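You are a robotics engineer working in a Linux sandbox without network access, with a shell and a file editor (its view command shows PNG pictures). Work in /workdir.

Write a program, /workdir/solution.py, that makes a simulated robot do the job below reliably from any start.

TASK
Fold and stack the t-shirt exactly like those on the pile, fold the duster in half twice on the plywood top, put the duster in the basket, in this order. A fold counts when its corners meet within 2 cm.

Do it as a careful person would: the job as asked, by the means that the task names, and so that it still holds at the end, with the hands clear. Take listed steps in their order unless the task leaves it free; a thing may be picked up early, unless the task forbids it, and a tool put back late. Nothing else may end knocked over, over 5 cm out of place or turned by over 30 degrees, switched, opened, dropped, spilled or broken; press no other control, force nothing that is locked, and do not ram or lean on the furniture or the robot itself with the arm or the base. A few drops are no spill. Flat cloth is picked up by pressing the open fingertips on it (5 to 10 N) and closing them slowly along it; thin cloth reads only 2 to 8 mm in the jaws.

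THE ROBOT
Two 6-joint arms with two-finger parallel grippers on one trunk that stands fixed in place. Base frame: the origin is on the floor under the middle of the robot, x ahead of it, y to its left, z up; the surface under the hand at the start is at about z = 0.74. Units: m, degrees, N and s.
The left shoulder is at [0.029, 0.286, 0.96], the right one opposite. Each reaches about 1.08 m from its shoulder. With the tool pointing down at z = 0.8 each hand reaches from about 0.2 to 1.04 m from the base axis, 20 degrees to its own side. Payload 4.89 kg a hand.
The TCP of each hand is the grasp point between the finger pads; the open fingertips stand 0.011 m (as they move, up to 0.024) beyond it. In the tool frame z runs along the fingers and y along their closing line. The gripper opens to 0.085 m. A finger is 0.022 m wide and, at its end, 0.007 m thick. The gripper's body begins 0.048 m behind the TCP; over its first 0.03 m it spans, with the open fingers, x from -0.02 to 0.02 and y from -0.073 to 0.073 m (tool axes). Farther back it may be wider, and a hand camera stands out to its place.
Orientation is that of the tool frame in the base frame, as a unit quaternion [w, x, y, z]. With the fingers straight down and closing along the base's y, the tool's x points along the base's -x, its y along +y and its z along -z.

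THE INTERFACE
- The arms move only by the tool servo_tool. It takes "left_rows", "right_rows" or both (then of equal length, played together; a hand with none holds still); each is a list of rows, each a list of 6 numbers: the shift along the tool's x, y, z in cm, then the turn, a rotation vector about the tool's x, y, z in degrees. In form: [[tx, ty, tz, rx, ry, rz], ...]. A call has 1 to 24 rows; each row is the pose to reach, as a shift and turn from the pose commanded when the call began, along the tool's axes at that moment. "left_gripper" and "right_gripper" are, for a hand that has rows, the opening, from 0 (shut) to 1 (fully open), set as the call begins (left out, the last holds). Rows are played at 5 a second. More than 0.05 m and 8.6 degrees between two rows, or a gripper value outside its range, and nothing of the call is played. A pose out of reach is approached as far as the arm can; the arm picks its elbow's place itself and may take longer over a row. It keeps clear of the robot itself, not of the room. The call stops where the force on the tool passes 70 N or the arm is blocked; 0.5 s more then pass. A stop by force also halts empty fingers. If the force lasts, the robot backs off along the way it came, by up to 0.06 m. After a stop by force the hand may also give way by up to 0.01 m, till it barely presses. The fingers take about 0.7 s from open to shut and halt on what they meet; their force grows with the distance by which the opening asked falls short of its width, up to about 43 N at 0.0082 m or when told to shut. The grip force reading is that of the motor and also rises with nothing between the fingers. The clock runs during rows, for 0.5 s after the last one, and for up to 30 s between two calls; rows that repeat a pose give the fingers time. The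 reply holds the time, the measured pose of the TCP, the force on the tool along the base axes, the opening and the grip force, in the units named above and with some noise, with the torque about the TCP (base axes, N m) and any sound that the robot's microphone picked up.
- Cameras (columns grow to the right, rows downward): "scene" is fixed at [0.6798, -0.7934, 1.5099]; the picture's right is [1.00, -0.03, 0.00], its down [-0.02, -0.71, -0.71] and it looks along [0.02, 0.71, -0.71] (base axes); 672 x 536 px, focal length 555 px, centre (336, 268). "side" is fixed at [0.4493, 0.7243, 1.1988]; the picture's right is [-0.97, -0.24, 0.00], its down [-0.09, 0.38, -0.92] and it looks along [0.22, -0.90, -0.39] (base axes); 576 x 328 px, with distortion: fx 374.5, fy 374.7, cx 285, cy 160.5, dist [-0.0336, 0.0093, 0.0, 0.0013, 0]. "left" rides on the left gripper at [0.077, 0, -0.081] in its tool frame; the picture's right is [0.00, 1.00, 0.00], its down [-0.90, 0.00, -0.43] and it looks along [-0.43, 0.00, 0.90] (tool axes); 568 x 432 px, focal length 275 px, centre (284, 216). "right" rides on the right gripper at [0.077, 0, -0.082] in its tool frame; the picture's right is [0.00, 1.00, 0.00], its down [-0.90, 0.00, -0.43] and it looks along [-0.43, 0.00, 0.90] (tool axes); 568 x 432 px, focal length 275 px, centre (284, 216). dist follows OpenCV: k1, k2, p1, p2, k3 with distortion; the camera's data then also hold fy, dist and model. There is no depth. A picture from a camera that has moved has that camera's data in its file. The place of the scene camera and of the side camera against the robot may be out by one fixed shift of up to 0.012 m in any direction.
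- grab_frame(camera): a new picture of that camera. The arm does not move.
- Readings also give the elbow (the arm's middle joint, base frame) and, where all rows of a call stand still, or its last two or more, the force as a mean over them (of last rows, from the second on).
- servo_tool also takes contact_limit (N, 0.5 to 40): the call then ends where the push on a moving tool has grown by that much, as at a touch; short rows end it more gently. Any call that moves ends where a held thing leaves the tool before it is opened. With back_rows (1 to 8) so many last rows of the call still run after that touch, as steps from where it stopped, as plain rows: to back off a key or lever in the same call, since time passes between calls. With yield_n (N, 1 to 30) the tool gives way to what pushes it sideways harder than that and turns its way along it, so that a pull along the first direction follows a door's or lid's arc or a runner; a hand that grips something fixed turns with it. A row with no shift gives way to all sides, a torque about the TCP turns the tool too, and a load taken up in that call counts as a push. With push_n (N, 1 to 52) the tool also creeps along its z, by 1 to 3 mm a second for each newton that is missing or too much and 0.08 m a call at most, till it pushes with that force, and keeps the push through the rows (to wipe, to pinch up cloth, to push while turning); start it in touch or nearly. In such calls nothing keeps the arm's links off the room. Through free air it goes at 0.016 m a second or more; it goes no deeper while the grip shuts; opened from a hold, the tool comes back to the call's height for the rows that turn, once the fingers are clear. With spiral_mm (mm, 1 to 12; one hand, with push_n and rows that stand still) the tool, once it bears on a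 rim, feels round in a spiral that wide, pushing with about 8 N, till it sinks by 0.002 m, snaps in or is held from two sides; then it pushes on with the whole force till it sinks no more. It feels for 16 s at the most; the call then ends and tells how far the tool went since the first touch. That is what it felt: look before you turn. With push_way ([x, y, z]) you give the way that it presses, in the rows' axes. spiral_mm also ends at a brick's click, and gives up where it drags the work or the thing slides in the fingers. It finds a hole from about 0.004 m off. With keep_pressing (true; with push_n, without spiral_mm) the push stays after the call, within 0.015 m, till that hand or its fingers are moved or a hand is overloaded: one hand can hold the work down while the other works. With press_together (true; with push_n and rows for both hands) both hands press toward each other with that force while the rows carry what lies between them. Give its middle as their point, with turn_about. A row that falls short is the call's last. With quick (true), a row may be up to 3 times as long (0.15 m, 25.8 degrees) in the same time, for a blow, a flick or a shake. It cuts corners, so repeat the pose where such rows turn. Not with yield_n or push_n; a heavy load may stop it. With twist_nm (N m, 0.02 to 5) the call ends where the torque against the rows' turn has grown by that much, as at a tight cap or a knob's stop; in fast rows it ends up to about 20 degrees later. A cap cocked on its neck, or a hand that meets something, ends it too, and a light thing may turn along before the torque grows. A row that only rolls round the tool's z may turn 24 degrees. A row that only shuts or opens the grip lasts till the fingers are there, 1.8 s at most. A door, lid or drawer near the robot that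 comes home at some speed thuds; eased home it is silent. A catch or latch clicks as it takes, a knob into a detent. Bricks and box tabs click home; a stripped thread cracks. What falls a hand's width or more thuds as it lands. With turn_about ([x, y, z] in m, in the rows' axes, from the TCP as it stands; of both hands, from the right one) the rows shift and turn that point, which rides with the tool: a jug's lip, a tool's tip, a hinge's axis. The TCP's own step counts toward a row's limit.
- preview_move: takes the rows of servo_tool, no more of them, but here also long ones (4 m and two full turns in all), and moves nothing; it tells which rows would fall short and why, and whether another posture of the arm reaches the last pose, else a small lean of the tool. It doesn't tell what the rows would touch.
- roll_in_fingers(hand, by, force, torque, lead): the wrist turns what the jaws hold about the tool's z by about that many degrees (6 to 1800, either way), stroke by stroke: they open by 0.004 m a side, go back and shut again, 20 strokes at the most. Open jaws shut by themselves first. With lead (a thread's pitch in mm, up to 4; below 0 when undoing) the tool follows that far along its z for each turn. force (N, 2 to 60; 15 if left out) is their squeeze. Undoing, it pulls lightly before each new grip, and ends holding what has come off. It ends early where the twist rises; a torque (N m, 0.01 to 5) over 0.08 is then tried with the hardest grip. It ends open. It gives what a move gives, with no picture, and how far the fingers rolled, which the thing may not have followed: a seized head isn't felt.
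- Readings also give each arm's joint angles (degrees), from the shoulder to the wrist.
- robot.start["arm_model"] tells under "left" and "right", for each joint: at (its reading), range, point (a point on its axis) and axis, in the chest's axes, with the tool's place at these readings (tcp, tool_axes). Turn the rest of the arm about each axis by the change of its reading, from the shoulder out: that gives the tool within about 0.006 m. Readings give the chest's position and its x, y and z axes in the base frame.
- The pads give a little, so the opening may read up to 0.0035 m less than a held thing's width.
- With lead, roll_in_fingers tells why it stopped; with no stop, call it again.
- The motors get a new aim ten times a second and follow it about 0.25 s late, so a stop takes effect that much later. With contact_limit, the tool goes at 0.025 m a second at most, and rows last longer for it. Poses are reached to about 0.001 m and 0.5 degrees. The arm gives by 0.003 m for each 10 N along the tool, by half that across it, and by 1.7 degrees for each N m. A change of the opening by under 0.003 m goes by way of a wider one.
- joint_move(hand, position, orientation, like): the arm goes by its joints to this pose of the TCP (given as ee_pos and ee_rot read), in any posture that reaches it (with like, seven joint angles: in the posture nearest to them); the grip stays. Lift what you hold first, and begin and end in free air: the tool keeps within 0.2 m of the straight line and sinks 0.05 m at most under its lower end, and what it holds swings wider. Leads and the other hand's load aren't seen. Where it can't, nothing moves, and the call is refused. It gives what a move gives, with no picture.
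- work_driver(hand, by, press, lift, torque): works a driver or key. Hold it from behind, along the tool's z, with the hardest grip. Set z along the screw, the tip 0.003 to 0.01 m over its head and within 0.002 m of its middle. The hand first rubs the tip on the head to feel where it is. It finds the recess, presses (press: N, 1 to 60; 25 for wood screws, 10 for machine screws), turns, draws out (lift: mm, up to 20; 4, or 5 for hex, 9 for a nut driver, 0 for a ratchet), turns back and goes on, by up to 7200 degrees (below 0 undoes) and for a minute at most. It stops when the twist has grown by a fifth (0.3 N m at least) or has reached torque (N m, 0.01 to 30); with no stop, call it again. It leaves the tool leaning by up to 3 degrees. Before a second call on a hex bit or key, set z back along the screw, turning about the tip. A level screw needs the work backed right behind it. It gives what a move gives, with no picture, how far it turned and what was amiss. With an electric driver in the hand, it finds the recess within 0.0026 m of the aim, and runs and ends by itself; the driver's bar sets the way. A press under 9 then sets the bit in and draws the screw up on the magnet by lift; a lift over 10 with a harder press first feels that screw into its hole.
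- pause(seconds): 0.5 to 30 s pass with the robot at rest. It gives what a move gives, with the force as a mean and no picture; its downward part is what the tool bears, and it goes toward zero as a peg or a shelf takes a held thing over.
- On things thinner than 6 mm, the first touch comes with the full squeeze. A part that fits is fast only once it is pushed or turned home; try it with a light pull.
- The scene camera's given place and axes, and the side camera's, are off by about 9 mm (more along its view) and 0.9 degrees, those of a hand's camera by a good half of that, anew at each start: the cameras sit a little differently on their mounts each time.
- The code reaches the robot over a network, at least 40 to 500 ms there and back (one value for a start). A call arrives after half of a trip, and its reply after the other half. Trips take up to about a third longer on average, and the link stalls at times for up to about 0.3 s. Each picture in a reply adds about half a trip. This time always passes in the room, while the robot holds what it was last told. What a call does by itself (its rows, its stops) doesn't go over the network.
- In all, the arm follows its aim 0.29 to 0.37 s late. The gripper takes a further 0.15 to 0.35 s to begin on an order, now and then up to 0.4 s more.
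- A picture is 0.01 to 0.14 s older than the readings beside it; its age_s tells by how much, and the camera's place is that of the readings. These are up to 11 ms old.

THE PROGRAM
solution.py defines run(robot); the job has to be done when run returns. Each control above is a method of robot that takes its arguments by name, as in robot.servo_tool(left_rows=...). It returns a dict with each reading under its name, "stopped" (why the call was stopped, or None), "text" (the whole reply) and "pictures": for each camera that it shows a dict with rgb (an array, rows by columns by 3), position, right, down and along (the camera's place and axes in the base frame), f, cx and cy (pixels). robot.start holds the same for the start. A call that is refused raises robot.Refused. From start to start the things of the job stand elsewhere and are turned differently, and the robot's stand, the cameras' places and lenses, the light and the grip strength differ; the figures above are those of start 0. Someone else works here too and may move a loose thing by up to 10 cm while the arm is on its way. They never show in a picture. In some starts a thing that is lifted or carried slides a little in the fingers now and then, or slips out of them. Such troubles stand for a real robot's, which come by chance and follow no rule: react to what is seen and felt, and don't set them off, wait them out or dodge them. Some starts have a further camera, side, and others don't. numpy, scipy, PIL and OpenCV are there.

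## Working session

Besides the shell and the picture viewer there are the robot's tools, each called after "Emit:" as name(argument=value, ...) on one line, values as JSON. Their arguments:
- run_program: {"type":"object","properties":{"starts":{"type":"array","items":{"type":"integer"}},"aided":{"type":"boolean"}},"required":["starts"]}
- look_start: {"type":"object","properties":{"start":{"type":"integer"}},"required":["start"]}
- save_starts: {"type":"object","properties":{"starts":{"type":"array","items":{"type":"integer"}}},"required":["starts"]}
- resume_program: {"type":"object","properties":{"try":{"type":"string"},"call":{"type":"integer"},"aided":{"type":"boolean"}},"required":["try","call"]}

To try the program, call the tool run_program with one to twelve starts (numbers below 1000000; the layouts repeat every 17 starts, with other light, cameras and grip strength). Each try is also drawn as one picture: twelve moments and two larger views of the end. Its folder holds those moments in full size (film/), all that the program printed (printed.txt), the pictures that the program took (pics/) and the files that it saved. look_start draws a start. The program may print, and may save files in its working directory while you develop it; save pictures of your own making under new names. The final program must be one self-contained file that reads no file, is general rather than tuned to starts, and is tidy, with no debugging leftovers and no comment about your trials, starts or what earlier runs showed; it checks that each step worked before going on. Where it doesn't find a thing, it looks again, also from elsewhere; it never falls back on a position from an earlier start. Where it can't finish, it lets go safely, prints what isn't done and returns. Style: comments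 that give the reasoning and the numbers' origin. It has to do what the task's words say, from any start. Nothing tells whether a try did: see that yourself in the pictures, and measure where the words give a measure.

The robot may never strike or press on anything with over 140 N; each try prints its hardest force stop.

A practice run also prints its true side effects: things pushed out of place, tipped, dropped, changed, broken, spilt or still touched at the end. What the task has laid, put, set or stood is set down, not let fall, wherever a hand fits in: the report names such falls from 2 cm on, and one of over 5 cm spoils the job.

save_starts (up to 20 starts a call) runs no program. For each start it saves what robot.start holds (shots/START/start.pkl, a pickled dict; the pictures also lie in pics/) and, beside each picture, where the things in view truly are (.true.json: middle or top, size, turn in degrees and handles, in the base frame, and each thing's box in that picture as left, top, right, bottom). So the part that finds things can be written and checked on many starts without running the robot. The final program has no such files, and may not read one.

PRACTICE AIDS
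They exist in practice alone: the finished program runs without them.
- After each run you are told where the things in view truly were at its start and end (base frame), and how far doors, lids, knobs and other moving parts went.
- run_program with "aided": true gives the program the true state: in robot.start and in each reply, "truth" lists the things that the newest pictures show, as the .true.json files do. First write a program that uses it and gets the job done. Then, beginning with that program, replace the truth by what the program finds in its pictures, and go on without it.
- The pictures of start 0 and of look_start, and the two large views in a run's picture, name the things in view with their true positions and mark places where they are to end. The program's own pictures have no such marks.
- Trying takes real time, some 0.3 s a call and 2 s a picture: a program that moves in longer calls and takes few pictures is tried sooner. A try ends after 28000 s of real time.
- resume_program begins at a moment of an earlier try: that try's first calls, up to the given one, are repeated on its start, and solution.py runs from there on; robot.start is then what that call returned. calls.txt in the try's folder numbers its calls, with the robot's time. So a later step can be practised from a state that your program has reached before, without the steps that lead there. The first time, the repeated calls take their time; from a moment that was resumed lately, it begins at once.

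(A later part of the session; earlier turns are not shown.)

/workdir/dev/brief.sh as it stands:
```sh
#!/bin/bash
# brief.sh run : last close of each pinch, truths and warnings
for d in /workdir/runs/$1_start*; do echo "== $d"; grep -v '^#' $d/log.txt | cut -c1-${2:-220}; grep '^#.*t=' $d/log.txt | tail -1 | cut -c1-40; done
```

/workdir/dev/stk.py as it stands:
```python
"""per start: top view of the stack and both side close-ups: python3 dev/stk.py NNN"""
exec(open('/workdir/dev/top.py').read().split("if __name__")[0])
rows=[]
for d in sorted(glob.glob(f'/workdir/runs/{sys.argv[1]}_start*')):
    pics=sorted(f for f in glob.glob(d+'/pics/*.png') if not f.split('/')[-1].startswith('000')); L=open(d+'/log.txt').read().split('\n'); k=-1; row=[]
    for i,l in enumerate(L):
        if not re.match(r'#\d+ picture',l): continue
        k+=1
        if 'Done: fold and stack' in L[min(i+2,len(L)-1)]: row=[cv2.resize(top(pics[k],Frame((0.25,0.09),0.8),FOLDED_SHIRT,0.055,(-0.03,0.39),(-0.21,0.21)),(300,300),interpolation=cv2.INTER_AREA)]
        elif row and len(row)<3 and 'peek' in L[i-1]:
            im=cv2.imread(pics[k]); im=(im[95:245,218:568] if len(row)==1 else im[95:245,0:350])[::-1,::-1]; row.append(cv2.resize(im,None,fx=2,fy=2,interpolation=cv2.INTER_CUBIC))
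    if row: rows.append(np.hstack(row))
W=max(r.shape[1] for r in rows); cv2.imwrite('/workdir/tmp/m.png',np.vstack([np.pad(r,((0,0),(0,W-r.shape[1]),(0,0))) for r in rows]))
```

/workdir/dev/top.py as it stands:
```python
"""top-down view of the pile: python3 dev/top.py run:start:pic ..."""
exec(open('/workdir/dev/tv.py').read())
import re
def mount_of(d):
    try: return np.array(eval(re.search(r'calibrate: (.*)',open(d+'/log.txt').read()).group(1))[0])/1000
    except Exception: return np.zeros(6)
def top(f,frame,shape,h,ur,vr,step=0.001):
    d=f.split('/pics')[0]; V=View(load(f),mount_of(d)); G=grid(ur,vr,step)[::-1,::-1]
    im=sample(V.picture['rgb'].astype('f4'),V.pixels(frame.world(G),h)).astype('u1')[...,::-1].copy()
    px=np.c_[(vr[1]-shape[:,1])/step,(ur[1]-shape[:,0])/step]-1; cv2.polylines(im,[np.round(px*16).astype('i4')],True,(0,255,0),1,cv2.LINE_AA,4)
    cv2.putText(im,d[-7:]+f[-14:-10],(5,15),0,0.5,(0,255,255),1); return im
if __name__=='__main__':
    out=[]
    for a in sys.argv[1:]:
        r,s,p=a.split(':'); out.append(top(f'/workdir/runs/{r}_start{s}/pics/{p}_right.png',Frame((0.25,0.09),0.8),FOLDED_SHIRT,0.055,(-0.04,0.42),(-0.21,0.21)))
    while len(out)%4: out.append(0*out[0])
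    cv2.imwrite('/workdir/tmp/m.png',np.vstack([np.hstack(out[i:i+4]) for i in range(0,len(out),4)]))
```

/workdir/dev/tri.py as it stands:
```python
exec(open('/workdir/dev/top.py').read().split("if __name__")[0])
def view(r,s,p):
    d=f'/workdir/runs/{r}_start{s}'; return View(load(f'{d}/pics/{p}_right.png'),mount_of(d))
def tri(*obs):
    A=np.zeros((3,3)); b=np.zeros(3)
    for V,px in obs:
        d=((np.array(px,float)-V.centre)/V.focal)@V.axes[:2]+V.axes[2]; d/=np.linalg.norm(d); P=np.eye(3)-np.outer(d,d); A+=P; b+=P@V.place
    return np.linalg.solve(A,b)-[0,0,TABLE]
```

```bash
cd /workdir; dev/brief.sh 030 130; python3 dev/stk.py 030
```

```text
== /workdir/runs/030_start442
   calibrate: ([1.2, -2.4, -6.6, -6.4, 6.2, 0.2], 0.145)
   find: [0.249, 0.089] 1.2 size [0.365, 0.286] worst [0.002, 0.004, 0.01]
   find: [0.597, -0.478] 98.1 size [0.7, 0.762] worst [0.001, 0.002, 0.006]
   has_moved: False
   pinch: [0.0054, 0.0053]
   find: [0.465, -0.417] 88.8 size [0.7, 0.512] worst [0.002, 0.004, 0.006]
   has_moved: False
   pinch: [0.0029, 0.0042]
   find: [0.473, -0.417] 88.8 size [0.7, 0.262] worst [0.001, 0.004, 0.01]
   find: [0.249, 0.089] 1.1 size [0.365, 0.286] worst [0.002, 0.01, 0.04]
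   find: [0.473, -0.417] 88.8 size [0.7, 0.262] worst [0.001, 0.004, 0.012]
   has_moved: False
   pinch: [0.0084, 0.0091]
   find: [0.25, 0.082] -0.2 size [0.365, 0.286] worst [0.005, 0.012, 0.018]
   PRINT Done: fold and stack the t-shirt
   find_duster: [0.835, 0.081] 10.2 size [0.249, 0.282] worst [0.003, 0.008, 0.01] gap 0.007
   has_moved: False
   pinch: [0.0026, 0.0026]
   find_duster: [0.586, -0.319] 59.3 size [0.124, 0.282] worst [0.003, 0.005, 0.007] gap 0.000
   has_moved: False
   pinch: [0.0075, 0.0034]
   find_duster: [0.578, -0.296] -32.4 size [0.141, 0.124] worst [0.001, 0.004, 0.005] gap 0.008
   PRINT Done: fold the duster twice
   find: [0.828, 0.077] 11.0 size [0.29, 0.33] worst [0.002, 0.023, 0.039]
   has_moved: False
   pinch: [0.006, 0.0046]
   has_gone: False
   find_duster: [0.817, 0.076] 11.1 size [0.141, 0.124] worst [0.001, 0.003, 0.005] gap 0.007
   PRINT Done: put the duster in the basket
#127 [1950s t=297.0] away/peek/go | r [0
== /workdir/runs/030_start443
   calibrate: ([1.5, 0.0, -0.7, 9.0, 2.5, -12.5], 0.138)
   find: [0.25, 0.092] 0.3 size [0.365, 0.286] worst [0.002, 0.004, 0.009]
   find: [0.596, -0.44] -90.8 size [0.7, 0.762] worst [0.001, 0.002, 0.005]
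   has_moved: False
   pinch: [0.0038, 0.0048]
   find: [0.463, -0.42] -90.8 size [0.7, 0.512] worst [0.001, 0.004, 0.006]
   has_moved: False
   pinch: [0.004, 0.0044]
   find: [0.469, -0.421] -91.8 size [0.7, 0.262] worst [0.002, 0.004, 0.008]
   find: [0.25, 0.092] 0.3 size [0.365, 0.286] worst [0.002, 0.004, 0.04]
   find: [0.469, -0.422] -91.8 size [0.7, 0.262] worst [0.002, 0.004, 0.009]
   has_moved: False
   pinch: [0.0041, 0.0072]
   find: [0.474, -0.301] -92.4 size [0.7, 0.262] worst [0.001, 0.003, 0.007]
   has_moved: False
   pinch: [0.007, 0.0089]
   find: [0.256, 0.098] -1.7 size [0.365, 0.286] worst [0.004, 0.013, 0.018]
   PRINT Done: fold and stack the t-shirt
   find_duster: [0.806, 0.098] -6.3 size [0.247, 0.283] worst [0.003, 0.007, 0.009] gap 0.008
   has_moved: False
   pinch: [0.0032, 0.0025]
   find_duster: [0.587, -0.322] 58.4 size [0.124, 0.283] worst [0.003, 0.007, 0.008] gap 0.002
   has_moved: False
   pinch: [0.0065, 0.007]
   find_duster: [0.581, -0.296] -30.8 size [0.142, 0.124] worst [0.002, 0.003, 0.004] gap 0.006
   PRINT Done: fold the duster twice
   find: [0.805, 0.095] -5.1 size [0.29, 0.33] worst [0.003, 0.007, 0.037]
   has_moved: False
   pinch: [0.0058, 0.0049]
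   has_gone: False
   find_duster: [0.793, 0.096] -6.1 size [0.142, 0.124] worst [0.002, 0.004, 0.007] gap 0.011
   PRINT Done: put the duster in the basket
#143 [2449s t=345.2] away/peek/go | r [0
== /workdir/runs/030_start450
   calibrate: ([-0.4, 1.5, 4.7, -10.4, 2.0, 4.0], 0.158)
   find: [0.249, 0.09] 0.7 size [0.365, 0.286] worst [0.002, 0.004, 0.009]
   find: [0.595, -0.479] 90.8 size [0.7, 0.762] worst [0.001, 0.002, 0.006]
   has_moved: False
   pinch: [0.0032, 0.0043]
   find: [0.463, -0.418] 85.1 size [0.7, 0.512] worst [0.002, 0.004, 0.006]
   has_moved: False
   pinch: [0.0044, 0.004]
   find: [0.468, -0.422] 84.3 size [0.7, 0.262] worst [0.002, 0.004, 0.011]
   find: [0.249, 0.089] 0.6 size [0.365, 0.286] worst [0.002, 0.02, 0.039]
   find: [0.468, -0.422] 84.3 size [0.7, 0.262] worst [0.002, 0.004, 0.011]
   has_moved: False
   pinch: [0.008, 0.0097]
   find: [0.244, 0.08] 0.5 size [0.365, 0.286] worst [0.005, 0.014, 0.022]
   PRINT Done: fold and stack the t-shirt
   find_duster: [0.855, 0.062] 1.8 size [0.246, 0.285] worst [0.003, 0.007, 0.01] gap 0.011
   has_moved: False
   pinch: [0.003, 0.0027]
   find_duster: [0.586, -0.319] 59.3 size [0.123, 0.285] worst [0.003, 0.005, 0.005] gap 0.003
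   has_moved: False
   pinch: [0.007, 0.0065]
   find_duster: [0.583, -0.294] -30.2 size [0.142, 0.123] worst [0.002, 0.004, 0.006] gap 0.003
   PRINT Done: fold the duster twice
   find: [0.849, 0.065] 2.9 size [0.29, 0.33] worst [0.005, 0.022, 0.039]
   has_moved: False
   pinch: [0.0053, 0.0039]
   has_gone: False
   find_duster: [0.837, 0.068] 5.0 size [0.142, 0.123] worst [0.002, 0.005, 0.009] gap 0.012
   PRINT Done: put the duster in the basket
#127 [2162s t=307.1] away/peek/go | r [0
== /workdir/runs/030_start474
   calibrate: ([-3.4, 2.5, 6.1, 3.6, 5.9, -19.9], 0.122)
   find: [0.251, 0.094] -0.2 size [0.365, 0.286] worst [0.002, 0.004, 0.009]
   find: [0.593, -0.44] -82.6 size [0.7, 0.762] worst [0.001, 0.002, 0.007]
   has_moved: False
   pinch: [0.0041, 0.0032]
   find: [0.465, -0.416] -91.5 size [0.7, 0.512] worst [0.001, 0.004, 0.007]
   has_moved: False
   pinch: [0.0037, 0.0035]
   find: [0.467, -0.414] -92.6 size [0.7, 0.262] worst [0.002, 0.004, 0.012]
   find: [0.25, 0.094] -0.2 size [0.365, 0.286] worst [0.002, 0.035, 0.04]
   find: [0.467, -0.414] -92.6 size [0.7, 0.262] worst [0.002, 0.004, 0.011]
   has_moved: False
   pinch: [0.0038, 0.0038]
   find: [0.477, -0.302] -92.6 size [0.7, 0.262] worst [0.001, 0.004, 0.033]
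   has_moved: False
   pinch: [0.008, 0.0068]
   find: [0.257, 0.1] 0.1 size [0.365, 0.286] worst [0.003, 0.012, 0.022]
   PRINT Done: fold and stack the t-shirt
   find_duster: [0.788, 0.097] -2.6 size [0.25, 0.284] worst [0.003, 0.007, 0.009] gap 0.007
   has_moved: False
   pinch: [0.0022, 0.0031]
   find_duster: [0.588, -0.318] 57.4 size [0.125, 0.284] worst [0.004, 0.006, 0.017] gap 0.002
   has_moved: False
   pinch: [0.0061, 0.0035]
   find_duster: [0.581, -0.294] -32.4 size [0.142, 0.125] worst [0.001, 0.003, 0.006] gap 0.004
   PRINT Done: fold the duster twice
   find: [0.787, 0.095] -1.7 size [0.29, 0.33] worst [0.002, 0.006, 0.039]
   has_moved: False
   pinch: [0.0058, 0.0042]
   has_gone: False
   find_duster: [0.777, 0.092] -4.3 size [0.142, 0.125] worst [0.001, 0.003, 0.004] gap 0.008
   PRINT Done: put the duster in the basket
#143 [2599s t=340.5] away/peek/go | r [0
```

View /workdir/tmp/m.png

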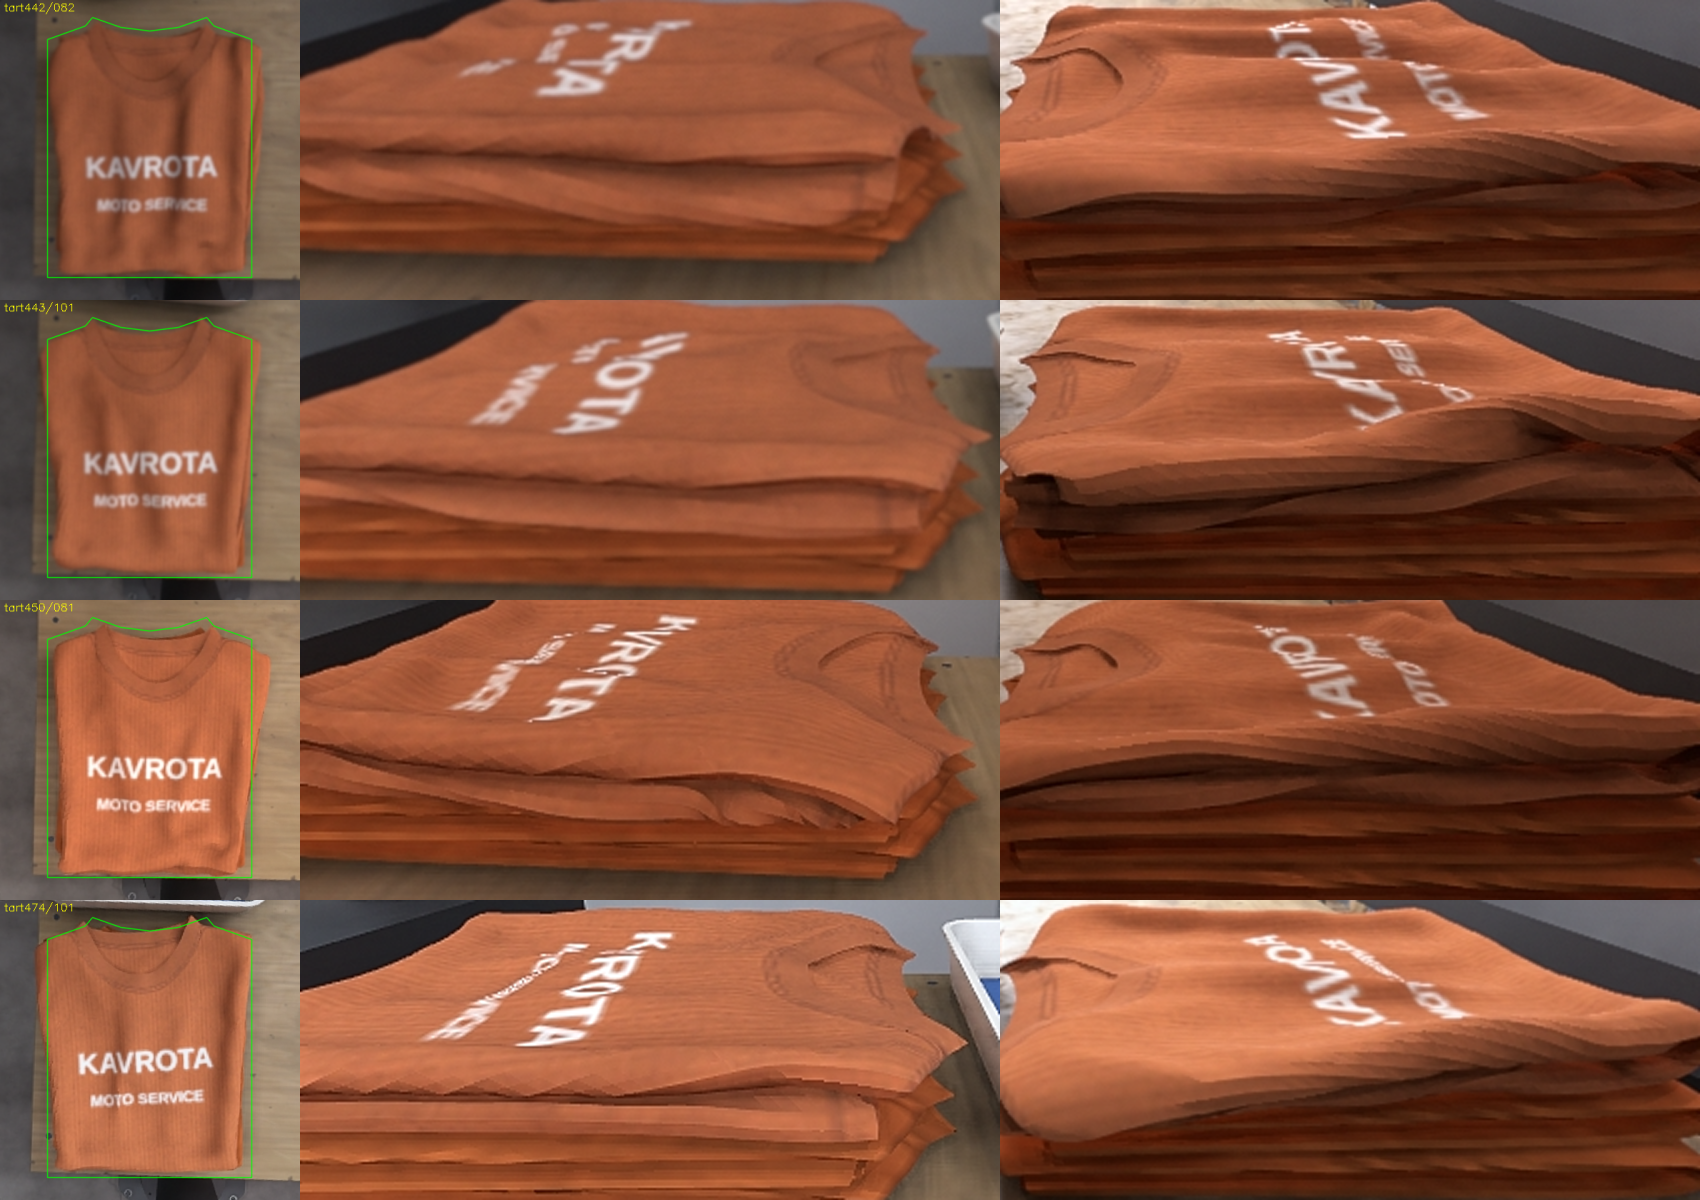

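```bash
cd /workdir && ls dev src runs | head -150
```

```text
dev:
allpics.py
brief.sh
build.sh
cg.py
corner.py
crop.py
e1.py
e10.py
e11.py
e12.py
e13.py
e2.py
e3.py
e4.py
e5.py
e5_good_shirt.py
e6.py
e7.py
e8.py
e9.py
flat.py
gap.py
lib0.py
lib1.py
lift.py
lift2.py
m6.py
m7.py
m8.py
mock.py
mont.py
ortho.py
peek.py
pics.py
pk.py
proxy.py
quads.py
shape.py
snaps.py
stk.py
strips.py
survey.py
t1.py
t2.py
t3.py
t4.py
tips.py
top.py
tri.py
tv.py
vary.py
watch.py

runs:
002_start1
003_start0
004_start0
004_start1
004_start15
004_start16
004_start2
004_start3
004_start4
004_start5
004_start6
004_start7
004_start8
004_start9
005_start0
005_start1
005_start3
005_start6
006_start0
006_start1
006_start3
006_start6
007_start0
007_start1
007_start3
007_start6
008_start0
008_start1
008_start6
008_start8
009_start0
009_start1
009_start6
009_start8
010_start0
010_start1
010_start3
010_start6
011_start0
011_start1
011_start3
011_start6
012_start1
012_start15
012_start6
012_start8
013_start100
013_start101
013_start102
013_start103
013_start104
013_start105
013_start106
013_start27
013_start28
013_start29
013_start30
013_start31
014_start100
014_start102
014_start106
014_start27
014_start28
014_start29
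014_start30
014_start31
015_start44
015_start45
015_start46
015_start48
016_start204
016_start205
016_start206
016_start207
017_start204
017_start206
017_start221
017_start223
018_start238
018_start33
018_start76
018_start83
019_start307
019_start308
019_start310
019_start313
020_start324
020_start326
020_start327
020_start333
021_start353
021_start355
021_start356
021_start358
022_start400
```

```bash
cd /workdir && cat dev/pk.py; echo -----; cat dev/corner.py; echo ------; cat dev/stk.py
```

```text
"""packet pictures (finds and the close-up after each) of a run, cropped on the duster: python3 dev/pk.py NNN"""
import sys,re,glob,cv2,numpy as np
rows=[]; S=int(sys.argv[2]) if len(sys.argv)>2 else 280
for d in sorted(glob.glob(f'/workdir/runs/{sys.argv[1]}_start*')):
    pics=sorted(f for f in glob.glob(d+'/pics/*.png') if not f.split('/')[-1].startswith('000'))
    L=open(d+'/log.txt').read().split('\n'); k=-1; row=[]; on=False
    for i,l in enumerate(L):
        if not re.match(r'#\d+ picture',l): continue
        k+=1; packet=bool(re.search(r'find_duster.*size \[0\.1[34]',L[i+1])); on|=packet
        if packet or (on and 'peek' in L[i-1]):
            im=cv2.imread(pics[k]); m=((im[...,0].astype(int)-im[...,2])>45).astype('u1'); m=cv2.morphologyEx(m,cv2.MORPH_OPEN,np.ones((5,5)))
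            if not m.any(): continue
            n,lab,st,_=cv2.connectedComponentsWithStats(m); x,y,w,h,_=st[1+st[1:,4].argmax()]; s=int(max(w,h)*0.58); cx,cy=x+w//2,y+h//2
            im=cv2.copyMakeBorder(im,s,s,s,s,0)[cy:cy+2*s,cx:cx+2*s]; im=cv2.resize(im,(S,S),interpolation=cv2.INTER_CUBIC)
            cv2.putText(im,d[-3:]+' '+pics[k].split('/')[-1][:3],(3,12),0,0.45,(0,255,255),1); row.append(im)
    rows.append(row[:9])
n=max(map(len,rows)); cv2.imwrite('/workdir/tmp/m.png',np.vstack([np.hstack(r+[np.zeros((S,S,3),'u1')]*(n-len(r))) for r in rows]))
-----
"""rectified zoom of the packets: python3 dev/corner.py NNN"""
exec(open('/workdir/dev/tri.py').read())
rows=[]
for d in sorted(glob.glob(f'/workdir/runs/{sys.argv[1]}_start*')):
    pics=sorted(f for f in glob.glob(d+'/pics/*.png') if not f.split('/')[-1].startswith('000')); L=open(d+'/log.txt').read().split('\n'); k=-1; row=[]; last=None
    for i,l in enumerate(L):
        if not re.match(r'#\d+ picture',l): continue
        k+=1; m=re.search(r'find_duster: (\[.*?\]) ([-\d.]+) size \[0\.1[34]',L[i+1])
        if m: last=(k,Frame(eval(m.group(1)),float(m.group(2))))
        elif last and 'peek' in L[i-1] and last[0]==k-1:
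            F=last[1]; ims=[]
            for j in (k-1,k):
                V=View(load(pics[j]),mount_of(d)); P=F.world(grid((0.03,0.095),(0.015,0.09),0.0003)[::-1,::-1])
                px=V.pixels(P,0.008 if F.origin[0]>.7 else 0.005).astype('f4'); im=cv2.remap(cv2.imread(pics[j]),px[...,0],px[...,1],cv2.INTER_CUBIC)
                b=im[...,0].astype('f4'); msk=b-im[...,2]>40; lo,hi=np.percentile(b[msk],[1,99]) if msk.any() else (0,255)
                g=np.clip((b-lo)/(hi-lo+1)*200+30,0,255).astype('u1'); im=np.where(msk[...,None],g[...,None],im).astype('u1').copy()
                for t in range(0,250,33): cv2.line(im,(t,0),(t,5),(0,0,255)); cv2.line(im,(0,t),(5,t),(0,0,255))
                cv2.putText(im,d[-3:]+' '+pics[j].split('/')[-1][:3],(8,20),0,0.45,(0,0,255),1); ims.append(im)
            row+=ims
    rows.append(row[:8])
n=max(map(len,rows)); cv2.imwrite('/workdir/tmp/m.png',np.vstack([np.hstack(r+[np.zeros_like(rows[0][0])]*(n-len(r))) for r in rows]))
------
"""per start: top view of the stack and both side close-ups: python3 dev/stk.py NNN"""
exec(open('/workdir/dev/top.py').read().split("if __name__")[0])
rows=[]
for d in sorted(glob.glob(f'/workdir/runs/{sys.argv[1]}_start*')):
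    pics=sorted(f for f in glob.glob(d+'/pics/*.png') if not f.split('/')[-1].startswith('000')); L=open(d+'/log.txt').read().split('\n'); k=-1; row=[]
    for i,l in enumerate(L):
        if not re.match(r'#\d+ picture',l): continue
        k+=1
        if 'Done: fold and stack' in L[min(i+2,len(L)-1)]: row=[cv2.resize(top(pics[k],Frame((0.25,0.09),0.8),FOLDED_SHIRT,0.055,(-0.03,0.39),(-0.21,0.21)),(300,300),interpolation=cv2.INTER_AREA)]
        elif row and len(row)<3 and 'peek' in L[i-1]:
            im=cv2.imread(pics[k]); im=(im[95:245,218:568] if len(row)==1 else im[95:245,0:350])[::-1,::-1]; row.append(cv2.resize(im,None,fx=2,fy=2,interpolation=cv2.INTER_CUBIC))
    if row: rows.append(np.hstack(row))
W=max(r.shape[1] for r in rows); cv2.imwrite('/workdir/tmp/m.png',np.vstack([np.pad(r,((0,0),(0,W-r.shape[1]),(0,0))) for r in rows]))
```

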